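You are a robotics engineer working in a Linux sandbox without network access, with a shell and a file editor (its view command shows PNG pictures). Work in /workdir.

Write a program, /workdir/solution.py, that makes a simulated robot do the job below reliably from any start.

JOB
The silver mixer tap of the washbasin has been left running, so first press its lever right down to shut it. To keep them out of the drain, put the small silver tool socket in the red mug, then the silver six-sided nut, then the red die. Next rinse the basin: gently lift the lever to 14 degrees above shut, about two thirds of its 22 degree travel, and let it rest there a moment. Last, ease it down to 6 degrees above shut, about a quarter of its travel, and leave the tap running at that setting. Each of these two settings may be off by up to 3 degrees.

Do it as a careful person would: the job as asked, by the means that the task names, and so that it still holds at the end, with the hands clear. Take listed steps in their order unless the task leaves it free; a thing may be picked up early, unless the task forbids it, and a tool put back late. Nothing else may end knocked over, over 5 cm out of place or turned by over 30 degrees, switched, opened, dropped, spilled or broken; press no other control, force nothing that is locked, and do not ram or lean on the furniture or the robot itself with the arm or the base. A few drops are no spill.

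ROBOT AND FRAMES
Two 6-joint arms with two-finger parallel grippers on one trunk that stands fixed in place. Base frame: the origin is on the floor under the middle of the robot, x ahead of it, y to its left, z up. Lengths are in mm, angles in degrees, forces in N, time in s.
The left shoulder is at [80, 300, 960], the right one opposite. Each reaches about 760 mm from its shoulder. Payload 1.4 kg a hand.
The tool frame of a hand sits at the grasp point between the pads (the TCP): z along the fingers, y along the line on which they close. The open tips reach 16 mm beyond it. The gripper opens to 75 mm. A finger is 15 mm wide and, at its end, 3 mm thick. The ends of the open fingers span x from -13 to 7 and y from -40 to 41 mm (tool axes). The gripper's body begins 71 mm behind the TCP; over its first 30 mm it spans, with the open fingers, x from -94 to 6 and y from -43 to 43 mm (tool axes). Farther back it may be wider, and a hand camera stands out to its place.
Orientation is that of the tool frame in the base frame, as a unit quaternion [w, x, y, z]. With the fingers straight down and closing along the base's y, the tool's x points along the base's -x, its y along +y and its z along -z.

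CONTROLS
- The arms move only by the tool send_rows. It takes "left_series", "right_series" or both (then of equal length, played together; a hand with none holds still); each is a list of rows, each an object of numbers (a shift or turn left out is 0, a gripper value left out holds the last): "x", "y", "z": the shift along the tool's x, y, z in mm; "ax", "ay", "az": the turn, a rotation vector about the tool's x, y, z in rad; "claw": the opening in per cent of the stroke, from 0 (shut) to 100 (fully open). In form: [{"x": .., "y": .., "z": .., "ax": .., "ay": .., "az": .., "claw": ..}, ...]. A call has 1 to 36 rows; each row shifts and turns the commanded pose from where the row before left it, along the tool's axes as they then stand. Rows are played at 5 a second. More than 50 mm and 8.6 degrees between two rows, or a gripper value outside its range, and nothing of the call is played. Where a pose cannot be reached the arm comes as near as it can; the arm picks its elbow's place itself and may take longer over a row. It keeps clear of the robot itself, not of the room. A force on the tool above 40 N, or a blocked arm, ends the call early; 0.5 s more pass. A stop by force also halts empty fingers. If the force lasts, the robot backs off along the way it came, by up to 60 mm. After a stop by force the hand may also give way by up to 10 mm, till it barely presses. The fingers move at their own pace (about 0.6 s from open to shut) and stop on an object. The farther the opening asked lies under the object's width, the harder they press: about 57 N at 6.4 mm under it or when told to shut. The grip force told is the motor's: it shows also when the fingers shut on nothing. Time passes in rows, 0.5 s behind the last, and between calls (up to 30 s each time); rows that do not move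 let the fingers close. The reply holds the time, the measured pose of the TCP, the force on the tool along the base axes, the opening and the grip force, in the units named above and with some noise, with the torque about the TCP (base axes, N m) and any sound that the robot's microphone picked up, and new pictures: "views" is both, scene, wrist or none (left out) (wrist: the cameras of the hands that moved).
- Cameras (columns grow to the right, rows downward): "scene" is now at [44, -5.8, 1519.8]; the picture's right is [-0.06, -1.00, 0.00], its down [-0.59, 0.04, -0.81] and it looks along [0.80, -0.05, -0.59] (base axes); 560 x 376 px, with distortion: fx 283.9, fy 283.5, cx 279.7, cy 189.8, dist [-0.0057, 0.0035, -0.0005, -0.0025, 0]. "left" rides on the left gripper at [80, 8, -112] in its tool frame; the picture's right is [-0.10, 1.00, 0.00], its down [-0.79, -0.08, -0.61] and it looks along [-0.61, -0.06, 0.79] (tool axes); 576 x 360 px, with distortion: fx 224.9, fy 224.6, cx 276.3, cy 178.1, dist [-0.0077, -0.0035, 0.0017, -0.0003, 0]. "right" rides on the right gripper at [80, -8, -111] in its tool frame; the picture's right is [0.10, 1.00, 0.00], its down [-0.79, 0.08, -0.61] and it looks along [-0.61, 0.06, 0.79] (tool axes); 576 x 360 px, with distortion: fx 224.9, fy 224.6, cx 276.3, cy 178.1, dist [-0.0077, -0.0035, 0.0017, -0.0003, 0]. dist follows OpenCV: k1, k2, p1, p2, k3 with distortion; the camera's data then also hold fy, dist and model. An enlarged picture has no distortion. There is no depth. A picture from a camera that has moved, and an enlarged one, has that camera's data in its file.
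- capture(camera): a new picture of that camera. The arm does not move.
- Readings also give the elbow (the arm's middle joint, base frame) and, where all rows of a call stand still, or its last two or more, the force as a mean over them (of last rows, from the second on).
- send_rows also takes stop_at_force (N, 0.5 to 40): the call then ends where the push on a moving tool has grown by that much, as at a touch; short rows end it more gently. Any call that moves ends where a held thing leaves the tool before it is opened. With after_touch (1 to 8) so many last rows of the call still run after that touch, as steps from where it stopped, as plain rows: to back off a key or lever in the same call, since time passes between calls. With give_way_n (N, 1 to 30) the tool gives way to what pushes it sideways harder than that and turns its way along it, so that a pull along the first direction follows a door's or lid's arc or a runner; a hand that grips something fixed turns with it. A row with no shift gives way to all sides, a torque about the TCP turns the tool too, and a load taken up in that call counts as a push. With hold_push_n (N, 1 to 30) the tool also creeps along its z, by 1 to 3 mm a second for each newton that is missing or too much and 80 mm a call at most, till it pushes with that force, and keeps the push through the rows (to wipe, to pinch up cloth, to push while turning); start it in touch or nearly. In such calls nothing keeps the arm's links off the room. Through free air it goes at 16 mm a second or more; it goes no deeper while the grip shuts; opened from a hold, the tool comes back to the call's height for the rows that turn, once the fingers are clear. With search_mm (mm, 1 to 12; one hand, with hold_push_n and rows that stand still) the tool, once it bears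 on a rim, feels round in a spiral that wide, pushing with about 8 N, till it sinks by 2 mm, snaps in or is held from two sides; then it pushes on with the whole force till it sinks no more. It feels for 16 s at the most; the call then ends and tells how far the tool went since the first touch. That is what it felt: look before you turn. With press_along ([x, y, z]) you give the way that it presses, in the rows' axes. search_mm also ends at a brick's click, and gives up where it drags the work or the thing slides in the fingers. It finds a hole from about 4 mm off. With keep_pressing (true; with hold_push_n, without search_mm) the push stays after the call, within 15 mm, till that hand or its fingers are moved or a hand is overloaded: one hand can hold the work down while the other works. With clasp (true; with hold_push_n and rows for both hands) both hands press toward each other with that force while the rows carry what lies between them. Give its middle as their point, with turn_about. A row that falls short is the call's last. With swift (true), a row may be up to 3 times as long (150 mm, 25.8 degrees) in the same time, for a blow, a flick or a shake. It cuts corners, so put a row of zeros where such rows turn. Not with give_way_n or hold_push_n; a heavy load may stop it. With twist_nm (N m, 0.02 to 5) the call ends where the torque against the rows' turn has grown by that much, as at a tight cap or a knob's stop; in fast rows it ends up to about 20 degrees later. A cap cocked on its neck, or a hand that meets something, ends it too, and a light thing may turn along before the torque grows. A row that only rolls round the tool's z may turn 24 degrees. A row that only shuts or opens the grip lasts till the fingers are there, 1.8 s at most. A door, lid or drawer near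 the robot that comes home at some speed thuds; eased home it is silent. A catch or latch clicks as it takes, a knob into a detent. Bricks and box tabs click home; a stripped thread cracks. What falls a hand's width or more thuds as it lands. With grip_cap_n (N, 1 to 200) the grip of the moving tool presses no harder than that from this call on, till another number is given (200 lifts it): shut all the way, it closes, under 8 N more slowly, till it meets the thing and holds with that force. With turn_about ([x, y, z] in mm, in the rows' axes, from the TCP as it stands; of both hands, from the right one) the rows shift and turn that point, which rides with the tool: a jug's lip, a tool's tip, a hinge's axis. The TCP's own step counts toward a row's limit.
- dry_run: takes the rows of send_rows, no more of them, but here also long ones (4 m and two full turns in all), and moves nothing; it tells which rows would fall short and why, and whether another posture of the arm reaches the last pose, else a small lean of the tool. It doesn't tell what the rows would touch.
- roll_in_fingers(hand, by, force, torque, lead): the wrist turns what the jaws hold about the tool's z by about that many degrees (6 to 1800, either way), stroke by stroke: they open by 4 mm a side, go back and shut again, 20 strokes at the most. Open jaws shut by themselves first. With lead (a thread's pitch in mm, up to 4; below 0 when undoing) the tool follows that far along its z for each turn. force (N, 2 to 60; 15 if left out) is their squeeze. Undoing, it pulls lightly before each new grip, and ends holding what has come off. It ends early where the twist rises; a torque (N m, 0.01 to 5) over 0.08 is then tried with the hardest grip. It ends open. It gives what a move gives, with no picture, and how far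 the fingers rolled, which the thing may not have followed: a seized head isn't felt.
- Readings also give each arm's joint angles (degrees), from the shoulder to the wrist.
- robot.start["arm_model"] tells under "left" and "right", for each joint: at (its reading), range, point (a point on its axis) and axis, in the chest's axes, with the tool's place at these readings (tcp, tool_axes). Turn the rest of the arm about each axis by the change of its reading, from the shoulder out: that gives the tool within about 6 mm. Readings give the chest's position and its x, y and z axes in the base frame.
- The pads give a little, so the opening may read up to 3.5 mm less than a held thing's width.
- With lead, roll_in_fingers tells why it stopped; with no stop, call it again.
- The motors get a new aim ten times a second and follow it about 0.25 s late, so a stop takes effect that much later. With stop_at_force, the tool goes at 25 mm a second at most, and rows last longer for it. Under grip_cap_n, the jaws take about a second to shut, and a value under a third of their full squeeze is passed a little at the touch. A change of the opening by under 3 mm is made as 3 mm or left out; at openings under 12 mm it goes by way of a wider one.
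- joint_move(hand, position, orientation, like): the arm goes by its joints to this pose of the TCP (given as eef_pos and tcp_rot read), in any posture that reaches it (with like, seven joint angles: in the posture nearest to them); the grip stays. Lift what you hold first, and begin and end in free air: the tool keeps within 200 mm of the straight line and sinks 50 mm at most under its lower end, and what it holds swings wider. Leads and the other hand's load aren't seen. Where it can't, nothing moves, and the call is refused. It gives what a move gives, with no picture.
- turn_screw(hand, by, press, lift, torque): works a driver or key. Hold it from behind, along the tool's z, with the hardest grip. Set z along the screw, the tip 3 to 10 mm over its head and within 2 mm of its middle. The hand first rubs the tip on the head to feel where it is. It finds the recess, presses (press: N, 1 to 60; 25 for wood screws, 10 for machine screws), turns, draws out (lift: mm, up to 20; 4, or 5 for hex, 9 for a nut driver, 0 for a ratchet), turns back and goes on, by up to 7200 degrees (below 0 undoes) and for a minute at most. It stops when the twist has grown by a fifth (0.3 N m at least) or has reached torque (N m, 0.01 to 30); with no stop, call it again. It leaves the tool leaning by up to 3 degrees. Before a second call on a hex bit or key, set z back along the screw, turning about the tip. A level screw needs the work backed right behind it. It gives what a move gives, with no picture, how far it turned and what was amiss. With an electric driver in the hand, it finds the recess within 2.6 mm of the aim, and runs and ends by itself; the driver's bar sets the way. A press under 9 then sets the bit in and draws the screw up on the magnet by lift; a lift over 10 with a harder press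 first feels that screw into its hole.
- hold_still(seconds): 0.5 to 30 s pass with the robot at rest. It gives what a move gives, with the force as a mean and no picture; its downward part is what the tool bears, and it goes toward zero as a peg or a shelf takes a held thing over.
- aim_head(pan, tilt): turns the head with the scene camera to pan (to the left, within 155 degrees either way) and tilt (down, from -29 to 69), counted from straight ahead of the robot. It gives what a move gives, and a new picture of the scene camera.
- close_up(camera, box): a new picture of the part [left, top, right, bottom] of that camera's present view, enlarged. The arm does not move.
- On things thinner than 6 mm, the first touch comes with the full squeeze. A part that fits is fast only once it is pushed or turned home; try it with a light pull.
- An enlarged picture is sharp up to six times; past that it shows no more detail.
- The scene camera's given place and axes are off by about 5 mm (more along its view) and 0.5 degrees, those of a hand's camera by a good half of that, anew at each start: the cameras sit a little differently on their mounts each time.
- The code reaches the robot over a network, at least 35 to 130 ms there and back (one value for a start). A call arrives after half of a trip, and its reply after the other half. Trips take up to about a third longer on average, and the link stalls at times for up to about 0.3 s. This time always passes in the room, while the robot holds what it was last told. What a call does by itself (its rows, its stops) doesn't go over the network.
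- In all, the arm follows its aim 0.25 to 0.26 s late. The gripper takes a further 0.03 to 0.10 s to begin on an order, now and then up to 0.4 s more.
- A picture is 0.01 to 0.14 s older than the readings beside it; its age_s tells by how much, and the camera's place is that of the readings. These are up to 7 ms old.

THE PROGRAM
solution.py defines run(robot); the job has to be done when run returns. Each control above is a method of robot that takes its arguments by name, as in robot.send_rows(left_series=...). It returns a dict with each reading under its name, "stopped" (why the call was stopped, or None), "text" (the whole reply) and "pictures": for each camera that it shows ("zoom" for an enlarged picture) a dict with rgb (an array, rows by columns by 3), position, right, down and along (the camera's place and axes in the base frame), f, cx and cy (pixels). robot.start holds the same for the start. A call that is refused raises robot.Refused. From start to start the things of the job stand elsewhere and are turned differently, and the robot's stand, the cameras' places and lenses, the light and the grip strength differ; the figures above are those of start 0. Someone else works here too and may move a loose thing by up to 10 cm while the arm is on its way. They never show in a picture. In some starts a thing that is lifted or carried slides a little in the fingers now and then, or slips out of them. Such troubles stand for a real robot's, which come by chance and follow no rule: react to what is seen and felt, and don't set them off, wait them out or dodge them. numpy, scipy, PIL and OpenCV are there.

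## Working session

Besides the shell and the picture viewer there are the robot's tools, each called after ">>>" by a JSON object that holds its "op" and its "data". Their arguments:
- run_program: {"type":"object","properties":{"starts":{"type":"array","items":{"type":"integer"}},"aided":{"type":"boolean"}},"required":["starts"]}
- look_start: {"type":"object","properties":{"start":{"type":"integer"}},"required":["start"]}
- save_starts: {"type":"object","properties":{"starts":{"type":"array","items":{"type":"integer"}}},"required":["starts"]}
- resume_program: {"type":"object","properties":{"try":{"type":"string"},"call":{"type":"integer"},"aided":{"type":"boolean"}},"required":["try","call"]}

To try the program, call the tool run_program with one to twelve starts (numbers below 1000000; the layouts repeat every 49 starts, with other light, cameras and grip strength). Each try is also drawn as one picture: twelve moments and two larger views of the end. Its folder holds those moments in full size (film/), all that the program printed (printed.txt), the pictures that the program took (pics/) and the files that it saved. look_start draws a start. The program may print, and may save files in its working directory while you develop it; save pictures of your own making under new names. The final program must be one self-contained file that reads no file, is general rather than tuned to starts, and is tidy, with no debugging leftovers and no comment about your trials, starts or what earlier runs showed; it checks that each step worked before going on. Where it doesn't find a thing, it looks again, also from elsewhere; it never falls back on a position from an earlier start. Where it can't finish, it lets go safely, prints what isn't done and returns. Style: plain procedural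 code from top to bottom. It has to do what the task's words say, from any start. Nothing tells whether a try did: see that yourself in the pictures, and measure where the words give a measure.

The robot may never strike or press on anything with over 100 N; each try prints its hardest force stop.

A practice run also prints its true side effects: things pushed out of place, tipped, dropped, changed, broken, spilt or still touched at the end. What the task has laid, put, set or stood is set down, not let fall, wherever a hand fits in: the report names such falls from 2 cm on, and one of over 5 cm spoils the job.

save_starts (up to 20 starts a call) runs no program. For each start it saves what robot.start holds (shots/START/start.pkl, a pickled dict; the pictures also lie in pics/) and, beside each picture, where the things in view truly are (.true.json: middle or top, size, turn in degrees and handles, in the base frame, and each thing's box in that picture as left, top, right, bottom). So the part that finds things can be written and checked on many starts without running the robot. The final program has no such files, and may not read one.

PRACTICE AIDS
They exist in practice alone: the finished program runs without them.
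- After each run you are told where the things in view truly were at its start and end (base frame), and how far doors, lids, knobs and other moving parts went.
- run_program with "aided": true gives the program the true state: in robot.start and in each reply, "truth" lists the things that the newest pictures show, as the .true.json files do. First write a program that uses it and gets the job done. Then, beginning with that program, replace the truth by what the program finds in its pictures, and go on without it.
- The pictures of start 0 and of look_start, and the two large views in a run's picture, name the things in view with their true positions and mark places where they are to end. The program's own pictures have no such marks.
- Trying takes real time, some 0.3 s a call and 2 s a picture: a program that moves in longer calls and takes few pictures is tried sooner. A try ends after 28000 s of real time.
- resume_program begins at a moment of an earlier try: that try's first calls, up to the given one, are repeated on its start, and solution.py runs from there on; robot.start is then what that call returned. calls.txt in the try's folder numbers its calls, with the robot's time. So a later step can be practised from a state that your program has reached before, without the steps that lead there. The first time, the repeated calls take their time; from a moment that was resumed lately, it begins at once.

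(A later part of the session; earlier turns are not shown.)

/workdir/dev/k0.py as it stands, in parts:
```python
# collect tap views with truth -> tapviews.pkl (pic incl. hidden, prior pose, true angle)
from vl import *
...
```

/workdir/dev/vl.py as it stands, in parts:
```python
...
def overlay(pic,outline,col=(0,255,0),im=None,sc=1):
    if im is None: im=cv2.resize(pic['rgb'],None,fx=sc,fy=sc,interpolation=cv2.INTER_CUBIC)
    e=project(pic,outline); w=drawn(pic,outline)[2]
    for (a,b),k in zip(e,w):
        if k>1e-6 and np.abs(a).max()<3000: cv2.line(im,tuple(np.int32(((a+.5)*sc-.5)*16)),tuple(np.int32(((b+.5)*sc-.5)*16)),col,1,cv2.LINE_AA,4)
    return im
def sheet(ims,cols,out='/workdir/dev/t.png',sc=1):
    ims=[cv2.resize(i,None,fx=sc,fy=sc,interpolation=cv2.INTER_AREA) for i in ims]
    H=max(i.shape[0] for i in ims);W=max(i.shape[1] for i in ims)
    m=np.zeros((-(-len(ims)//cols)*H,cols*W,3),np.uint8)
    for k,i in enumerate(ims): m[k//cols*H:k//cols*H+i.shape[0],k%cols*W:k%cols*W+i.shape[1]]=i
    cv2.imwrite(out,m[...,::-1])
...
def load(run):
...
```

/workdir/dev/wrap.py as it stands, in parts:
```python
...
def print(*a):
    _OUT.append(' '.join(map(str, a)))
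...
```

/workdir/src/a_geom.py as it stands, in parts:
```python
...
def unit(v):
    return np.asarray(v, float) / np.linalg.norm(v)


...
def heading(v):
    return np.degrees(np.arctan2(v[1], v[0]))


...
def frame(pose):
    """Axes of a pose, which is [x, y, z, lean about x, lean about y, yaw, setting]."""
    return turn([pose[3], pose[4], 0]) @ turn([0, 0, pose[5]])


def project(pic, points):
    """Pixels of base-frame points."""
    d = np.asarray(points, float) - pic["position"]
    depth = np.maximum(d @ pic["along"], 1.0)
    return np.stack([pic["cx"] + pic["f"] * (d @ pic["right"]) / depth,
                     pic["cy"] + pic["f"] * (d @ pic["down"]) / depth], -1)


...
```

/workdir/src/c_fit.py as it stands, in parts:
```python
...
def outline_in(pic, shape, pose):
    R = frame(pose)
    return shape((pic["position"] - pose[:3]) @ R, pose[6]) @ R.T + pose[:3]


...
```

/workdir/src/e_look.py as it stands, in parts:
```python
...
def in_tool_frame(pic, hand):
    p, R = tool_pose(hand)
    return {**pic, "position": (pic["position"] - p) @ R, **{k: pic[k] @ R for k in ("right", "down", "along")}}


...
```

```bash
cd /workdir && cat > dev/sum.py <<'E'
import sys,re,glob,pickle,numpy as np
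np.set_printoptions(precision=1,suppress=True,linewidth=200)
for r in sorted(glob.glob(f'/workdir/runs/{sys.argv[1]}*'),key=lambda s:(s.split('_')[0],int(s.split('start')[1]))):
    tr=open(r+'/trace.txt').read().split('\n'); L=pickle.load(open(r+'/log.pkl','rb'))
    g=np.array([[float(x) for x in m.groups()] for l in tr for m in [re.search(r'angle_by_gap fit (\S+) gap (\S+) true ([-\d.]+)',l)] if m])
    msg=r.split('/')[-1]
    if len(g): e=(g[:,0]+2*g[:,1])/3-g[:,2]; msg+=f' angle err [{e.min():.1f},{e.max():.1f}]'
    T={}; lev=[]; moved=[]; hold=[]
    for i,(n,k,o) in enumerate(L):
        for t in o.get('truth',[]):
            if t['name'] in('mug','socket','nut','dice') and t['name'] in T:
                d=np.subtract(t['centre'],T[t['name']]['centre'])
                if t['name']=='mug' and np.abs(d).max()>0 or t['centre'][2]<868 and T[t['name']]['centre'][2]<868 and np.abs(d).max()>3: moved.append(f"#{i} {t['name']} {d}")
            T[t['name']]=t
        if n=='hold_still': hold.append(T.get('tap lever',{}).get('now'))
    s=[float(m[1]) for l in tr if 'tap_from_hand' in l for m in [re.search(r' s(\d\.\d+)',l)] if m]
    rel=[re.search(r'in tool (\[.*?\])',tr[i-1]) for i,l in enumerate(tr) if ' grip ' in l and 'thing_from_hand' in tr[i-1]]
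    print(msg,'hold',hold,'end',T.get('tap lever',{}).get('now'),'min tap score',min(s,default=0),'calls',len(L),tr[-2][:60]); print('   G/rel',' '.join(re.sub(r'\s+',' ',m[1]) for m in rel if m)); 
    if moved: print('   moved',moved)
E
python dev/sum.py 016; grep -E "plan_grasp|thing_from|==>|!!" runs/016_start3/trace.txt | sed -e 's/\[[0-9.]*s\]//' | cut -c1-150 | head -36;  grep -E "plan_grasp|thing_from|==>|!!| go " runs/016_start6/trace.txt | sed -e 's/\[[0-9.]*s\]//' | cut -c1-150 | awk -F'[# ]' '$2>=84 && $2<=101'
```

```text
016_start1 angle err [-3.8,1.5] hold [14.3] end 5.2 min tap score 0.42 calls 170 The job is done.
   G/rel [-3.4 0.1 5.1] [-7.2 1.3 -8.7] [ 0.3 -0.3 11.3] [ -7. -0.1 -10.2] [-1.3 1. 7.5] [ -6.6 0.5 -10.8]
   moved ['#80 nut [-2. -5.  0.]']
016_start3 angle err [-1.8,2.9] hold [14.8] end 7.5 min tap score 0.39 calls 228 The job is done.
   G/rel [-0.6 0.7 6. ] [ -3. -1.4 -10.2] [ 2.9 -0.4 12.9] [-1.8 -0.7 -8.8] [0.8 1.6 8.9] [ -0.7 1.4 -10.3]
   moved ['#121 socket [0. 5. 0.]', '#130 mug [1. 0. 0.]']
016_start4 angle err [-0.4,1.8] hold [15.0] end 5.9 min tap score 0.5 calls 161 The job is done.
   G/rel [-1.6 -0.6 5. ] [-6.6 -0.2 -8.2] [ 2.1 0.3 10.8] [-7.4 0. -9.6] [-0. -0.6 6.7] [ 5. -2.7 -0.7]
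   moved ['#64 mug [-1.  0.  0.]']
016_start6 angle err [-0.4,1.1] hold [12.8] end 5.7 min tap score 0.43 calls 184 The job is done.
   G/rel [-2.2 0.1 3.8] [-8.4 1. -6.7] [ 1.1 -0.7 13.4] [-9. -1.1 -8.8] [-1.6 2.1 4.9] [ 3.8 -2.5 10. ] [-8.6 0.7 -7.4]
   moved ['#55 socket [-3. -6.  0.]']
016_start7 angle err [-1.6,3.0] hold [14.9] end 7.5 min tap score 0.47 calls 160 The job is done.
   G/rel [-2. -0.6 5.4] [-6.2 -3.1 -9.3] [ 4.1 -1.5 11.8] [-5.4 -2.1 -9.2] [1.5 0.5 9. ] [-5.6 -2.5 -7.6]
   moved ['#65 mug [-1.  0.  0.]', '#76 nut [4. 7. 0.]']
016_start8 angle err [-0.9,1.6] hold [15.2] end 7.2 min tap score 0.45 calls 166 The job is done.
   G/rel [-1. 1.6 4.6] [-8.6 1.1 -5.8] [ 1. -0.7 12.6] [-7. 0.7 -7.9] [0.8 0.8 7.9] [ 0.3 0.6 -6.7]
   moved ['#55 socket [-7. -8.  0.]', '#64 mug [-1.  0.  0.]', '#100 dice [-10.   6.   0.]']
#43 t53 shut_tap ==> True 
#44 t53 plan_grasp socket right dir 5 swing -0 tilt 25 gap 74 
#47 t58 thing_from_hand socket [-1.8  4.7 -4.5  0.1  0.4  0.   0. ] in tool [28.1  4.9 65.5] w 40.0 s0.62 
#49 t60 thing_from_hand socket [ 4.1  5.3 -7.6 -0.2 -1.1 -0.  -0. ] in tool [ 6.7  0.2 37.7] w 40.0 s0.58 
#51 t61 thing_from_hand socket [ 4.7  5.4 -7.5  0.1 -1.3 -0.1 -0. ] in tool [11.5  0.9 32.8] w 40.0 s0.58 
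#53 t63 thing_from_hand socket [ 2.6  4.8 -5.3  0.8  0.4 -0.1 -0. ] in tool [3.3 0.1 6.3] w 39.8 s0.56 
#56 t67 thing_from_hand socket [ 3.6  4.2 -5.7  0.8  0.6 -0.  -0. ] in tool [ 0.7 -0.5  8.1] w 39.8 s0.54 
#59 t71 thing_from_hand socket [ 2.9  3.5 -5.6  0.8  0.9 -0.   0. ] in tool [ 1.9 -0.1  6.9] w 39.8 s0.55 
#60 t73 pick_up ==> False 
#65 t80 plan_grasp socket right dir 5 swing -0 tilt 25 gap 74 
#68 t85 thing_from_hand socket [-1.3  4.9 -5.2 -0.2  0.1 -0.   0. ] in tool [27.6  5.  66.4] w 40.0 s0.62 
#70 t87 thing_from_hand socket [ 4.1  5.1 -7.8 -0.1 -1.1 -0.  -0. ] in tool [ 8.7 -0.5 36.3] w 40.0 s0.58 
#72 t89 thing_from_hand socket [ 4.1  4.2 -6.1  1.1  0.2 -0.1 -0. ] in tool [-0.2 -0.4  8.5] w 39.8 s0.54 
#75 t93 thing_from_hand socket [ 3.4  3.2 -5.8  0.9  0.6 -0.  -0. ] in tool [ 3.2 -1.3  6.5] w 39.8 s0.55 
#78 t97 thing_from_hand socket [ 3.4  3.  -5.8  0.8  0.8 -0.   0. ] in tool [ 2.1 -0.3  6.8] w 39.8 s0.53 
#79 t99 pick_up ==> False 
#84 t105 plan_grasp socket right dir 5 swing -0 tilt 25 gap 74 
#87 t111 thing_from_hand socket [-1.8  5.5 -4.8 -0.3  0.2  0.   0. ] in tool [29.2  6.1 65.4] w 40.0 s0.63 
#89 t112 thing_from_hand socket [ 4.2  4.9 -7.4 -0.3 -1.2 -0.  -0. ] in tool [ 7.5 -1.3 36.2] w 40.0 s0.58 
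#91 t113 thing_from_hand socket [ 5.   4.3 -7.7  0.1 -1.3 -0.1 -0. ] in tool [10.8 -0.5 31.7] w 40.0 s0.59 
#93 t116 thing_from_hand socket [ 2.9  3.8 -5.6  1.1  0.5 -0.1 -0. ] in tool [ 4.  -1.1  6. ] w 39.8 s0.55 
#96 t120 thing_from_hand socket [ 3.2  3.  -5.7  1.   0.7 -0.1 -0. ] in tool [ 2.  -1.   7.2] w 39.8 s0.53 
#99 t124 thing_from_hand socket [-2.1  2.1 -3.4  0.5  2.6 -0.1  0. ] in tool [ 5.2 -0.8  2.6] w 39.8 s0.57 
#100 t126 pick_up ==> False 
#105 t132 plan_grasp socket right dir 5 swing 0 tilt 25 gap 74 
#108 t138 thing_from_hand socket [-4.7  5.3 -1.8  1.3  1.4  0.   0. ] in tool [30.7  6.3 61.3] w 40.0 s0.62 
#110 t139 thing_from_hand socket [ 3.   4.9 -7.  -0.3 -0.9 -0.   0. ] in tool [ 7.4 -1.2 39.7] w 40.0 s0.59 
#112 t140 thing_from_hand socket [ 4.5  4.2 -7.6  0.1 -1.4 -0.1 -0. ] in tool [10.9 -0.8 33.5] w 40.0 s0.58 
#114 t142 thing_from_hand socket [ 3.3  3.2 -5.5  0.9  0.4 -0.1 -0. ] in tool [ 3.1 -1.1  6.4] w 39.8 s0.54 
#117 t146 thing_from_hand socket [-1.8  2.3 -3.2 -0.   2.2 -0.1  0. ] in tool [ 4.9 -0.8  2.8] w 39.8 s0.56 
#120 t150 thing_from_hand socket [-1.5  2.  -3.3  0.4  2.4 -0.2  0. ] in tool [-0.6  0.7  6. ] w 39.8 s0.57 
#121 t153 pick_up ==> True 
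#125 t160 thing_from_hand mug [-8.9  7.  -1.5  2.2  1.1 -0.8  0. ] in tool [34.5 10.3 25. ] w 15.9 s0.74 
#127 t162 thing_from_hand mug [-6.6  6.3 -1.4  2.2  1.  -1.3  0. ] in tool [16.4 -1.  15.5] w 15.9 s0.62 
#129 t163 thing_from_hand mug [-5.8  4.  -0.9  1.8 -0.5 -1.3  0. ] in tool [ -3.   -1.4 -10.2] w 15.9 s0.62 
#130 t165 put_in_mug ==> True 
#84 t99 go left [506.  193.2 936.5] err [-1.7  1.6 -2.1] lean 0 q4 71 F [6.7, -0.4, 0.7] 
#85 t99 thing_from_hand mug [-13.8  -3.5   0.2  -0.4   0.7  -0.5   0. ] in tool [-9.  -1.1 -8.8] w 15.0 s0.62 
#86 t100 put_in_mug ==> True 
#87 t102 go left [504.  193.6 990. ] err [-0.9  0.3 -1.2] lean 0 q4 56 F [-6.9, 1.4, -3.0] 
#88 t104 go left [ 341.3  370.1 1010. ] err [0.2 0.7 2.5] lean 0 q4 143 F [2.9, -1.2, 2.7] 
#88 t104 stow ==> True 
#89 t104 plan_grasp die left dir -70 swing -35 tilt 25 gap 34 
#90 t108 go left [493.4  -3.5 990. ] err [-2.1 -0.6  0. ] lean 4 q4 28 F [-5.3, 3.4, -1.7] 
#91 t109 go left [493.4  -3.5 931.8] err [-0.9  0.5 -6. ] lean 1 q4 38 F [-1.3, -1.0, 0.8] 
#92 t109 thing_from_hand die [-13.9   4.1   4.    0.4  -2.1  14.8   0. ] in tool [ 30.8 -10.8  56.1] w 40.0 s0.86 
#93 t111 go left [479.5   0.5 902.8] err [-0.1  0.5 -2.3] lean 0 q4 57 F [5.8, -3.3, 0.6] 
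#94 t111 thing_from_hand die [-16.3   5.3   7.    0.2  -0.   11.1   0. ] in tool [13.5 -1.7 32.8] w 40.0 s0.91 
#95 t113 go left [477.1   1.8 870.9] err [-0.7  1.  -1.1] lean 0 q4 65 F [5.5, -2.9, 0.7] 
#96 t113 thing_from_hand die [-15.1   2.9   4.7   0.7   1.1   9.8   0. ] in tool [-3.2  0.6  9.3] w 40.0 s0.85 
#97 t114 go left [476.4   2.8 887.8] err [0.6 0.6 1. ] lean 0 q4 61 F [4.3, -2.6, -0.3] 
#98 t116 go left [479.2  -2.3 868.5] err [-2.7  0.6 -3. ] lean 1 q4 63 F [-4.7, 4.2, -0.2] 
#99 t116 thing_from_hand die [-14.8   2.1   3.7   0.2   1.2   9.3   0. ] in tool [-1.6  2.1  4.9] w 40.0 s0.86 
#100 t118 pick_up ==> False 
```

```bash
cd /workdir && cat > dev/tr.sh <<'E'
#!/bin/sh
# tr.sh run from to
sed -e 's/\[[0-9.]*s\]//' -e 's/  */ /g' /workdir/runs/$1/trace.txt | awk -F'[# ]' -v a=$2 -v b=$3 '$2>=a && $2<=b' | grep -v -E "${4:-sightings}" | cut -c1-${5:-170}
E
chmod +x dev/tr.sh; dev/tr.sh 016_start6 99 112; echo; dev/tr.sh 016_start8 51 56; dev/tr.sh 016_start8 95 101; echo; for s in 1 3 7; do python - <<E
import re
tr=open('runs/016_start$s/trace.txt').read().split('\n')
for i,l in enumerate(tr):
    m=re.search(r'angle_by_gap fit (\S+) gap (\S+) true ([-\d.]+)',l)
    if m and abs((float(m[1])+2*float(m[2]))/3-float(m[3]))>1.5: print($s,l[:50],re.sub(' +',' ',tr[i+1][tr[i+1].find('off'):])[:75])
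E
done
```

```text
#99 t116 thing_from_hand die [-14.8 2.1 3.7 0.2 1.2 9.3 0. ] in tool [-1.6 2.1 4.9] w 40.0 s0.86 
#100 t118 grip left 0 -> 36.4 56.1 N at [476. -2. 865.5] 
#100 t118 pick_up ==> False 
#101 t119 grip left 40 -> 40.3 0.0 N at [475.5 -1.8 864.6] 
#102 t121 go left [475.5 -1.8 944.6] err [-1.3 0.9 -3. ] lean 0 q4 43 F [-3.9, 3.2, -1.7] 
#103 t122 go left [475.5 -1.8 990. ] err [-0.4 0.9 -4.3] lean 1 q4 28 F [8.6, -6.1, 3.7] 
#104 t126 go left [ 341.3 370.1 1010. ] err [-0.7 -0.1 2.6] lean 0 q4 143 F [2.4, -0.1, 1.8] 
#105 t126 survey mug [523.3 196.1 945.4 -0.2 0. ] err [ 15.3 -14.9 47.4] at [ 330.4 -345. ] | die [494.4 -6.4 858. 13.8 0. ] err [15.4 0.6 -0. ] at [ 366.2 -143.6] 
#105 t126 plan_grasp die left dir -70 swing -35 tilt 25 gap 34 
#106 t130 go left [493.4 -3.5 990. ] err [-3. 0.1 -1.1] lean 4 q4 28 F [-0.5, 0.0, 0.5] 
#107 t131 go left [493.4 -3.5 931.8] err [-1.6 0.6 -5.8] lean 1 q4 38 F [5.0, -3.0, 1.9] 
#108 t131 thing_from_hand die [-13.8 4.1 4.3 0.4 -2.3 14.9 0. ] in tool [ 30.4 -10.1 56.2] w 40.3 s0.86 
#109 t132 go left [479.6 0.5 903.1] err [-0.1 0.3 -2.2] lean 0 q4 57 F [6.6, -3.7, 0.2] 
#110 t132 thing_from_hand die [-16.6 5.4 7.5 0.1 0.1 10.9 0. ] in tool [14. -2. 32.6] w 40.3 s0.92 
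#111 t134 go left [476.8 1.9 871.3] err [-1.3 0.8 -1. ] lean 0 q4 65 F [5.7, -2.9, 1.2] 
#112 t134 thing_from_hand die [-15. 3. 5. 0.7 0.9 10.1 0. ] in tool [-3.3 1.6 9.6] w 40.3 s0.85 

#51 t62 go left [458.8 -49.9 896.7] err [-1. 0.7 -2.9] lean 0 q4 57 F [4.9, -4.6, 1.1] 
#52 t62 thing_from_hand socket [ 1.5 -2. -2.6 -1.1 -0.1 -0. 0. ] in tool [ 6.7 0.2 33.6] w 40.0 s0.59 
#53 t64 go left [461.6 -52.2 861.2] err [-1.3 0.8 4.1] lean 0 q4 62 F [1.3, -1.0, 4.5] 
#54 t64 thing_from_hand socket [ 1.1 0.1 -1.5 0.2 1.5 0.1 0. ] in tool [-1. 1.6 4.6] w 40.0 s0.69 
#55 t67 grip left 0 -> 16.2 60.4 N at [454.8 -57.6 865.3] 
#55 t67 pick_up ==> True 
#56 t69 go left [454.8 -57.6 945.3] err [ 0.6 1.2 -5.8] lean 1 q4 39 F [-3.2, 2.5, -1.6] 
#95 t119 go right [458.6 50.7 856.1] err [-1.3 -1.3 1. ] lean 0 q4 89 F [0.7, 0.4, 3.9] 
#96 t119 thing_from_hand die [ 0.3 -14.6 -7. -0.3 1. 51. 0. ] in tool [-3.7 -2. 11.1] w 40.0 s0.71 
#97 t121 go right [457.3 49.4 875.1] err [-1.4 -0.6 -0.7] lean 0 q4 87 F [-0.4, 0.0, -2.7] 
#98 t123 go right [462.9 52.3 855.8] err [0.2 1.1 2.1] lean 0 q4 87 F [-1.5, -0.4, 2.4] 
#99 t123 thing_from_hand die [ 0.7 -13.6 -6.6 0.1 0.7 51.2 0. ] in tool [0.8 0.8 7.9] w 40.0 s0.70 
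#100 t125 grip right 0 -> 15.1 60.3 N at [454.6 58.7 858.4] 
#100 t125 pick_up ==> True 
#101 t127 go right [454.6 58.7 938.4] err [-0.5 -2.9 -1.6] lean 0 q4 76 F [0.9, 0.0, -1.6] 

1 #15 t20 angle_by_gap fit 18.0 gap 18.0 true 20.0 [ off [ 8.3 32.1 119.5] F [-4.3, -1.1, -0.3] s0.42 [0.5s]
1 #113 t137 angle_by_gap fit -3.1 gap -3.1 true -0.0 off [ 6.8 34.5 122.7] F [-4.7, -0.8, 0.5] s0.45 [0.6s]
1 #115 t140 angle_by_gap fit -3.8 gap -3.8 true -0.0 off [ 1.3 -7.2 65. ] F [-5.3, -2.1, 0.9] s0.46 [0.3s]
1 #117 t142 angle_by_gap fit -2.3 gap -2.3 true -0.0 off [-1.3 -1.7 26.3] F [-6.5, -1.1, 0.1] s0.48 [0.4s]
3 #15 t22 angle_by_gap fit 22.7 gap 22.7 true 20.0 [ off [ 3.1 0.4 142.4] F [-1.1, -2.0, 1.4] s0.39 [0.5s]
3 #17 t25 angle_by_gap fit 22.9 gap 22.9 true 20.0 [ off [-3.7 1.7 57.2] F [-3.5, 3.1, 0.3] s0.48 [0.3s]
3 #177 t236 angle_by_gap fit 2.2 gap 2.2 true -0.0 [ off [ 6.2 2.5 131.6] F [0.1, -1.1, 1.8] s0.45 [0.5s]
3 #206 t266 angle_by_gap fit 14.9 gap 12.5 true 14.8 off [-0.3 11.7 -1.2] F [1.0, -0.1, -2.1] s0.51 [0.3s]
3 #210 t269 angle_by_gap fit 13.7 gap 12.3 true 14.3 off [-0.4 14.6 -1.1] F [-0.2, 0.6, -1.5] s0.52 [0.3s]
3 #214 t271 angle_by_gap fit 9.7 gap 8.0 true 10.4 [ off [-0.1 15.3 -0.8] F [-1.4, 0.6, 0.1] s0.53 [0.3s]
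3 #216 t273 angle_by_gap fit 8.5 gap 6.9 true 9.2 [0 off [-0.1 15.6 -1.3] F [0.1, -1.7, -0.7] s0.52 [0.3s]
3 #224 t280 angle_by_gap fit 7.5 gap 4.8 true 7.5 [0 off [-0.9 2. 49. ] F [1.8, -2.2, -0.6] s0.51 [0.3s]
7 #23 t28 angle_by_gap fit 19.7 gap 17.8 true 20.0 [ off [-0.9 9. -1.8] F [-3.5, -0.6, -0.2] s0.54 [0.3s]
7 #111 t132 angle_by_gap fit 3.0 gap 3.0 true -0.0 [ off [ 4. 12.8 134.6] F [-5.8, -2.1, 0.6] s0.47 [0.5s]
```

```bash
cd /workdir/dev && python k0.py 016_start1 016_start3 016_start4 016_start6 016_start7 016_start8 && cat > g2.py <<'E'
from vl import *
D=pickle.load(open('tapviews.pkl','rb'))
ims=[]; big=[]
for r,i in (('016_start3',206),('016_start3',214),('016_start3',224),('016_start7',23),('016_start1',115),('016_start3',17)):
    d=[d for d in D if d['run']==r and d['i']==i][0]
    pic,tap=d['pic'],d['pose']; R=frame(tap); eye=(pic['position']-tap[:3])@R
    az=np.radians(np.arange(-110,90,0.4)); z=np.arange(10,-14,-0.1)
    P=np.stack(np.broadcast_arrays(22*np.cos(az)[None]+7.5,22*np.sin(az)[None],z[:,None]),-1)
    at=project(pic,P@R.T+tap[:3]).astype(np.float32); im=cv2.remap(pic['rgb'],at[...,0],at[...,1],cv2.INTER_CUBIC)
    a=np.radians(d['true'])
    for k in range(0,len(az),10): cv2.circle(im,(k,int((10-((22*np.cos(az[k])+7.5)*np.sin(a)-7*np.cos(a)))*10)),1,(255,0,0),-1); cv2.circle(im,(k,172),1,(0,255,0),-1)
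    cv2.putText(im,f"{r} {d['true']} az{heading(eye):.0f} el{np.degrees(np.arcsin(unit(eye)[2])):.0f}",(3,14),0,.5,(255,255,0),1); ims.append(im)
    if i in (214,115,17): big.append(overlay(pic,outline_in(pic,tap_shape,tap))[40:320,:500])
sheet(ims+big,3)
E
python g2.py
```

```text
234
```

View /workdir/dev/t.png

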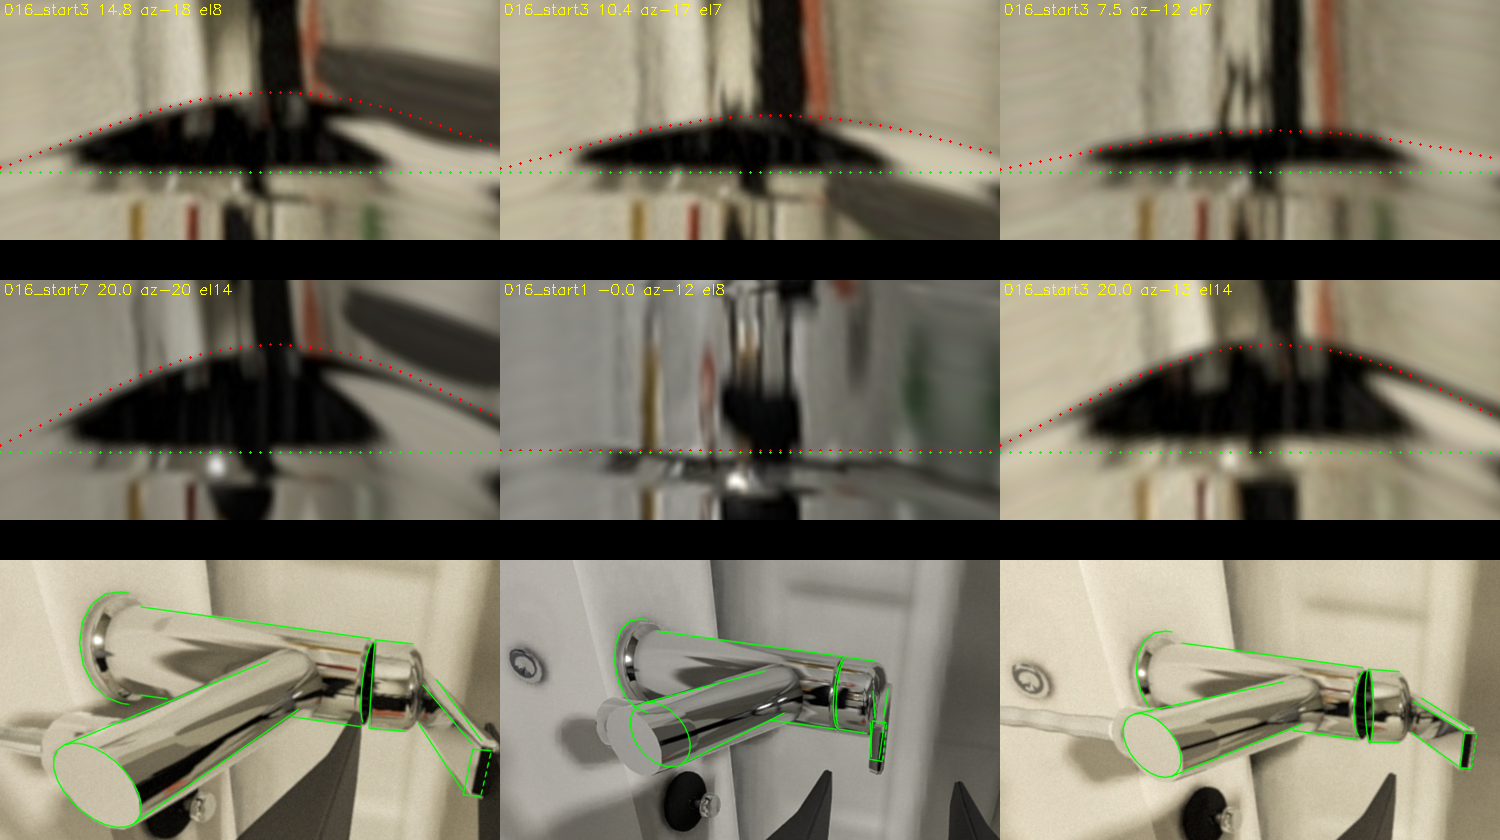

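```bash
cd /workdir && ls . src dev && wc -l src/* && cat src/a0_head.py src/a_geom.py src/b_shapes.py
```

```text
.:
__pycache__
dev
pics
runs
shots
solution.py
src
start0

dev:
b1.py
b2.py
build.sh
e1.py
e2.py
e3.py
e4.py
e5.py
e6.py
e7.py
fg1.py
g1.py
g2.py
h1.py
it1.py
jan.py
k0.py
k1.py
k2.pkl
k2.py
k3.py
lag.py
lib.py
m0.png
m18.png
m27.png
m9.png
mont.py
o1.txt
o2.txt
p1.py
q.py
reach.py
rect.py
rect2.py
rect3.py
sum.py
t.png
t2.png
t_dice.png
t_mug.png
t_nut.png
t_socket.png
tap1.py
tap2.py
tap3.py
tapS.pkl
tapS3.pkl
tapviews.pkl
tile.py
tr.sh
v1.py
v2.py
v3.py
v4.py
v5.py
vl.py
wrap.py
x_probe.py

src:
a0_head.py
a_geom.py
b_shapes.py
c_fit.py
d_arm.py
e_look.py
f_lever.py
g_things.py
h_run.py
   41 src/a0_head.py
  108 src/a_geom.py
   67 src/b_shapes.py
  121 src/c_fit.py
  120 src/d_arm.py
  238 src/e_look.py
  137 src/f_lever.py
  135 src/g_things.py
   34 src/h_run.py
 1001 total
"""Shut the tap, put the socket, the nut and the die in the mug, then rinse the basin.

Everything is found by fitting the outline of its shape to the edges in a picture. The head's
camera gives the layout; the camera on the hand guides each grasp and measures the lever.
Lengths are in mm and angles in degrees.
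"""
import cv2
import numpy as np
from scipy.spatial.transform import Rotation

UP = np.array([0.0, 0.0, 1.0])

# The washbasin, measured from under the hinge of its tap's lever.
RIM = 850.0
TAP_HEIGHT, TAP_AXIS = 135.0, np.array([7.5, 0.0, 0.0])
BASIN_BACK, BASIN_FRONT, BASIN_SIDE = -72.0, 392.0, 399.0
BOWL_MIDDLE, BOWL_HALF, BOWL_DEPTH = 194.0, np.array([155.0, 365.0]), 137.0

LEVER_HIGH, LEVER_LOW = 14.0, 6.0
FORK_OPENING, GRASP_OPENING = 46.0, 40.0
CARRY_HEIGHT = RIM + 140

# Ways in which each thing can rest: height of its middle, how far it is tipped over, the turn
# after which it looks the same (0 if round), and the direction across which it is best gripped.
RESTS = {"socket": [(13, 0, 0, 0), (8.5, 90, 180, 90)],
         "nut": [(4, 0, 60, 0), (8.2, 90, 180, 0)],
         "die": [(8, 0, 90, 0)],
         "mug": [(95, 0, 0, 0)]}
RED = ("die", "mug")

# Cross-sections of a finger in the tool frame: z, least x, thickness. Greatest x is 6.5.
FINGER = np.array([[16, -5, 3], [-6, -27, 7], [-26, -44, 13], [-41, -64, 20], [-53, -96, 25], [-60, -96, 28]])
JOINT_LAG = np.array([0.2, 0.8, 0.0, 0.5, 0.35, 0.25, 0.3])

now = {}      # the latest readings
aim = {}      # each arm's commanded joint angles
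lens = {}     # each camera's whole view; that of a hand in its tool frame
mount = {}    # how far each hand's camera sits from where it is said to be
room = {}     # the poses last seen by the head's camera


# ---------------------------------------------------------------- geometry

def unit(v):
    return np.asarray(v, float) / np.linalg.norm(v)


def turn(vector):
    """Rotation matrix of a rotation vector in degrees."""
    return cv2.Rodrigues(np.radians(np.asarray(vector, float)))[0]


def turn_of(R):
    """Rotation vector, in degrees, of a rotation matrix."""
    return Rotation.from_matrix(R).as_rotvec(degrees=True)


def heading(v):
    return np.degrees(np.arctan2(v[1], v[0]))


def wrap(angle, period=360.0):
    return (angle + period / 2) % period - period / 2


def frame(pose):
    """Axes of a pose, which is [x, y, z, lean about x, lean about y, yaw, setting]."""
    return turn([pose[3], pose[4], 0]) @ turn([0, 0, pose[5]])


def project(pic, points):
    """Pixels of base-frame points."""
    d = np.asarray(points, float) - pic["position"]
    depth = np.maximum(d @ pic["along"], 1.0)
    return np.stack([pic["cx"] + pic["f"] * (d @ pic["right"]) / depth,
                     pic["cy"] + pic["f"] * (d @ pic["down"]) / depth], -1)


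def ray(pic, u, v):
    """Line of sight through a pixel, scaled to unit depth."""
    return pic["along"] + (pic["right"] * (u - pic["cx"]) + pic["down"] * (v - pic["cy"])) / pic["f"]


def in_view(pic, pixels, margin=0):
    h, w = pic["rgb"].shape[:2]
    return np.all((pixels >= margin) & (pixels <= np.array([w, h]) - 1 - margin), -1)


# ---------------------------------------------------------------- outlines
# An outline is an array of short 3D strokes, as seen from the point eye. A stroke counts by
# its length in the picture, so a faint edge is drawn shorter and a hidden one with no length.

def strokes(points, weight=1.0):
    middle, half = (points[1:] + points[:-1]) / 2, (points[1:] - points[:-1]) / 2 * weight
    return np.stack([middle - half, middle + half], 1)


def line(a, b, n, weight=1.0):
    return strokes(a + np.outer(np.arange(n + 1) / n, np.subtract(b, a)), weight)


def arc(radius, z, start=0.0, end=2 * np.pi, n=16, weight=1.0):
    a = start + (end - start) * np.arange(n + 1) / n
    return strokes(np.stack([radius * np.cos(a), radius * np.sin(a), 0 * a + z], 1), weight)


def tube(eye, radius, z0, z1, foot, top, n=8):
    """A cylinder along z; foot and top are the weights of its two rings."""
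    facing = np.arctan2(eye[1], eye[0])
    half = np.arccos(min(1.0, radius / max(np.hypot(eye[0], eye[1]), 1e-6)))
    parts = []
    for a in (facing - half, facing + half):
        x, y = radius * np.cos(a), radius * np.sin(a)
        parts.append(line([x, y, z0], [x, y, z1], n, float(half > 0)))
    for z, weight, end_seen in ((z0, foot, eye[2] < z0), (z1, top, eye[2] > z1)):
        if weight:
            parts.append(arc(radius, z, facing - half, facing + half, n, weight))
            parts.append(arc(radius, z, facing + half, facing - half + 2 * np.pi, n, weight * end_seen))
    return np.concatenate(parts)


def prism(eye, sides, apothem, half_height, crease, trim, n):
    """A regular prism along z with a face toward x; crease is the weight of its inner edges."""
    angles = 2 * np.pi * (np.arange(sides) + 0.5) / sides
    a = np.c_[np.cos(angles), np.sin(angles)] * apothem / np.cos(np.pi / sides)
    b = np.roll(a, -1, 0)
    seen = (eye[0] - a[:, 0]) * (b - a)[:, 1] - (eye[1] - a[:, 1]) * (b - a)[:, 0] > 0
    edges = []
    for i in range(sides):
        edges += [([*a[i], z], [*b[i], z], int(seen[i]) + int(eye[2] / z > 1)) for z in (-half_height, half_height)]
        edges.append(([*a[i], -half_height], [*a[i], half_height], int(seen[i]) + int(seen[i - 1])))
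    ends = np.array([e[:2] for e in edges])
    weight = np.array([(0.0, 1.0, crease)[e[2]] for e in edges])
    step = (ends[:, 1] - ends[:, 0]) * (1 - 2 * trim) / n
    middle = ends.mean(1)[:, None] + step[:, None] * (np.arange(n) - (n - 1) / 2)[:, None]
    half = (step * weight[:, None] / 2)[:, None]
    return np.stack([middle - half, middle + half], 2).reshape(-1, 2, 3)


def screened(outline, eye, a, b, radius):
    """The outline without the strokes that a rod from a to b hides."""
    middle = outline.mean(1)
    sight, rod = middle - eye, b - a
    across = sight - np.outer(sight @ rod / (rod @ rod), rod)
    t = np.minimum(across @ (a - eye) / np.maximum((across * across).sum(1), 1e-9), 1.0)
    nearest = eye + sight * t[:, None] - a
    s = nearest @ rod / (rod @ rod)
    hidden = (np.linalg.norm(nearest - np.outer(s, rod), axis=1) < radius) & (s > 0) & (s < 1)
    return np.where(hidden[:, None, None], middle[:, None], outline)


def lever_shape(eye):
    """The cap and blade of the shut lever, from its hinge; x points along the blade."""
    below = float((eye - [91, 0, 30]) @ [-0.2, 0, 1] < 0)
    above = float((eye - [91, 0, 35]) @ [-0.1, 0, 1] > 0)
    parts = [tube(eye - TAP_AXIS, 22, -7, 12, 1, 0) + TAP_AXIS,
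             line([91.1, -8.9, 27.9], [91.1, 8.9, 27.9], 5), line([91.2, -8.9, 34.1], [91.2, 8.9, 34.1], 5, 0.6)]
    for side in (-1, 1):
        near = float(side * eye[1] > 9.4)
        parts += [line([29.5, side * 9.3, 16.2], [87.5, side * 9.2, 28.2], 10, max(near, below)),
                  line([19.5, side * 9.6, 23.4], [86.5, side * 9.8, 31.8], 10, max(near, above)),
                  line([91.1, side * 8.9, 27.9], [91.2, side * 8.9, 34.1], 2)]
    return np.concatenate(parts)


def tap_shape(eye, lever_angle):
    """The whole tap, from the lever's hinge; x points along the spout."""
    root, slope, lift = -41.9 * UP, turn([0, 97.3, 0]), turn([0, -lever_angle, 0])
    lever, eye = lever_shape(eye @ lift) @ lift.T, eye - TAP_AXIS
    facing = np.arctan2(eye[1], eye[0])
    body = np.concatenate([tube(eye, 22.1, -126, -9, 0, 0, 16), tube(eye, 27.8, -TAP_HEIGHT, -131, 1, 0),
                           arc(20.5, -7.4, facing - 1.2, facing + 1.2, 10)])
    spout = tube((eye - root) @ slope, 12.6, 22, 116, 0, 1, 12) @ slope.T + root
    return np.concatenate([screened(body, eye, root, root + 116 * slope[:, 2], 14) + TAP_AXIS,
                           screened(spout, eye, -TAP_HEIGHT * UP, 0 * UP, 22) + TAP_AXIS, lever])


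def basin_shape(eye, _):
    """The basin's top, from the foot of the tap."""
    return np.concatenate([line([BASIN_BACK, -380, 0], [BASIN_BACK, 380, 0], 60),
                           line([BASIN_FRONT, -350, 0], [BASIN_FRONT, 350, 0], 60),
                           line([-50, -BASIN_SIDE, 0], [350, -BASIN_SIDE, 0], 40),
                           line([-50, BASIN_SIDE, 0], [350, BASIN_SIDE, 0], 40)])


def socket_shape(eye, tipped):
    R = turn([0, tipped, 0])
    eye = eye @ R
    return np.concatenate([tube(eye, 8.45, -13.1, 13.1, 0.6, 1), arc(5.85, 13.1 * np.sign(eye[2]))]) @ R.T


def nut_shape(eye, tipped):
    R = turn([0, tipped, 0])
    eye = eye @ R
    return np.concatenate([prism(eye, 6, 8.4, 3.8, 0.5, 0.1, 2), arc(4.4, 4 * np.sign(eye[2]))]) @ R.T


def die_shape(eye, _):
    return prism(eye, 4, 7.1, 7.1, 0, 0.18, 4)


def mug_shape(eye, _):
    """The mug, from the middle of its mouth."""
    facing = np.arctan2(eye[1], eye[0])
    return np.concatenate([tube(eye, 39, -92, -0.5, 0.5, 0, 14), arc(36.4, -1, n=32),
                           arc(39, -0.5, facing + 1.4, facing + 2 * np.pi - 1.4)])


def fingertips_shape(eye, opening):
    """The ends of the fingers in the tool frame, as the hand's camera sees them."""
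    parts = []
    for side in (-1, 1):
        inner, outer = side * (opening / 2 - 0.5), side * (opening / 2 + 2)
        parts += [line([3, inner, 16], [-20, inner, -6], 8), line([6.5, inner, 13.4], [6.5, outer, 13.4], 3),
                  line([6.5, outer, 14.5], [6.5, outer + side * 3.7, -6], 8)]
    return np.concatenate(parts)
```

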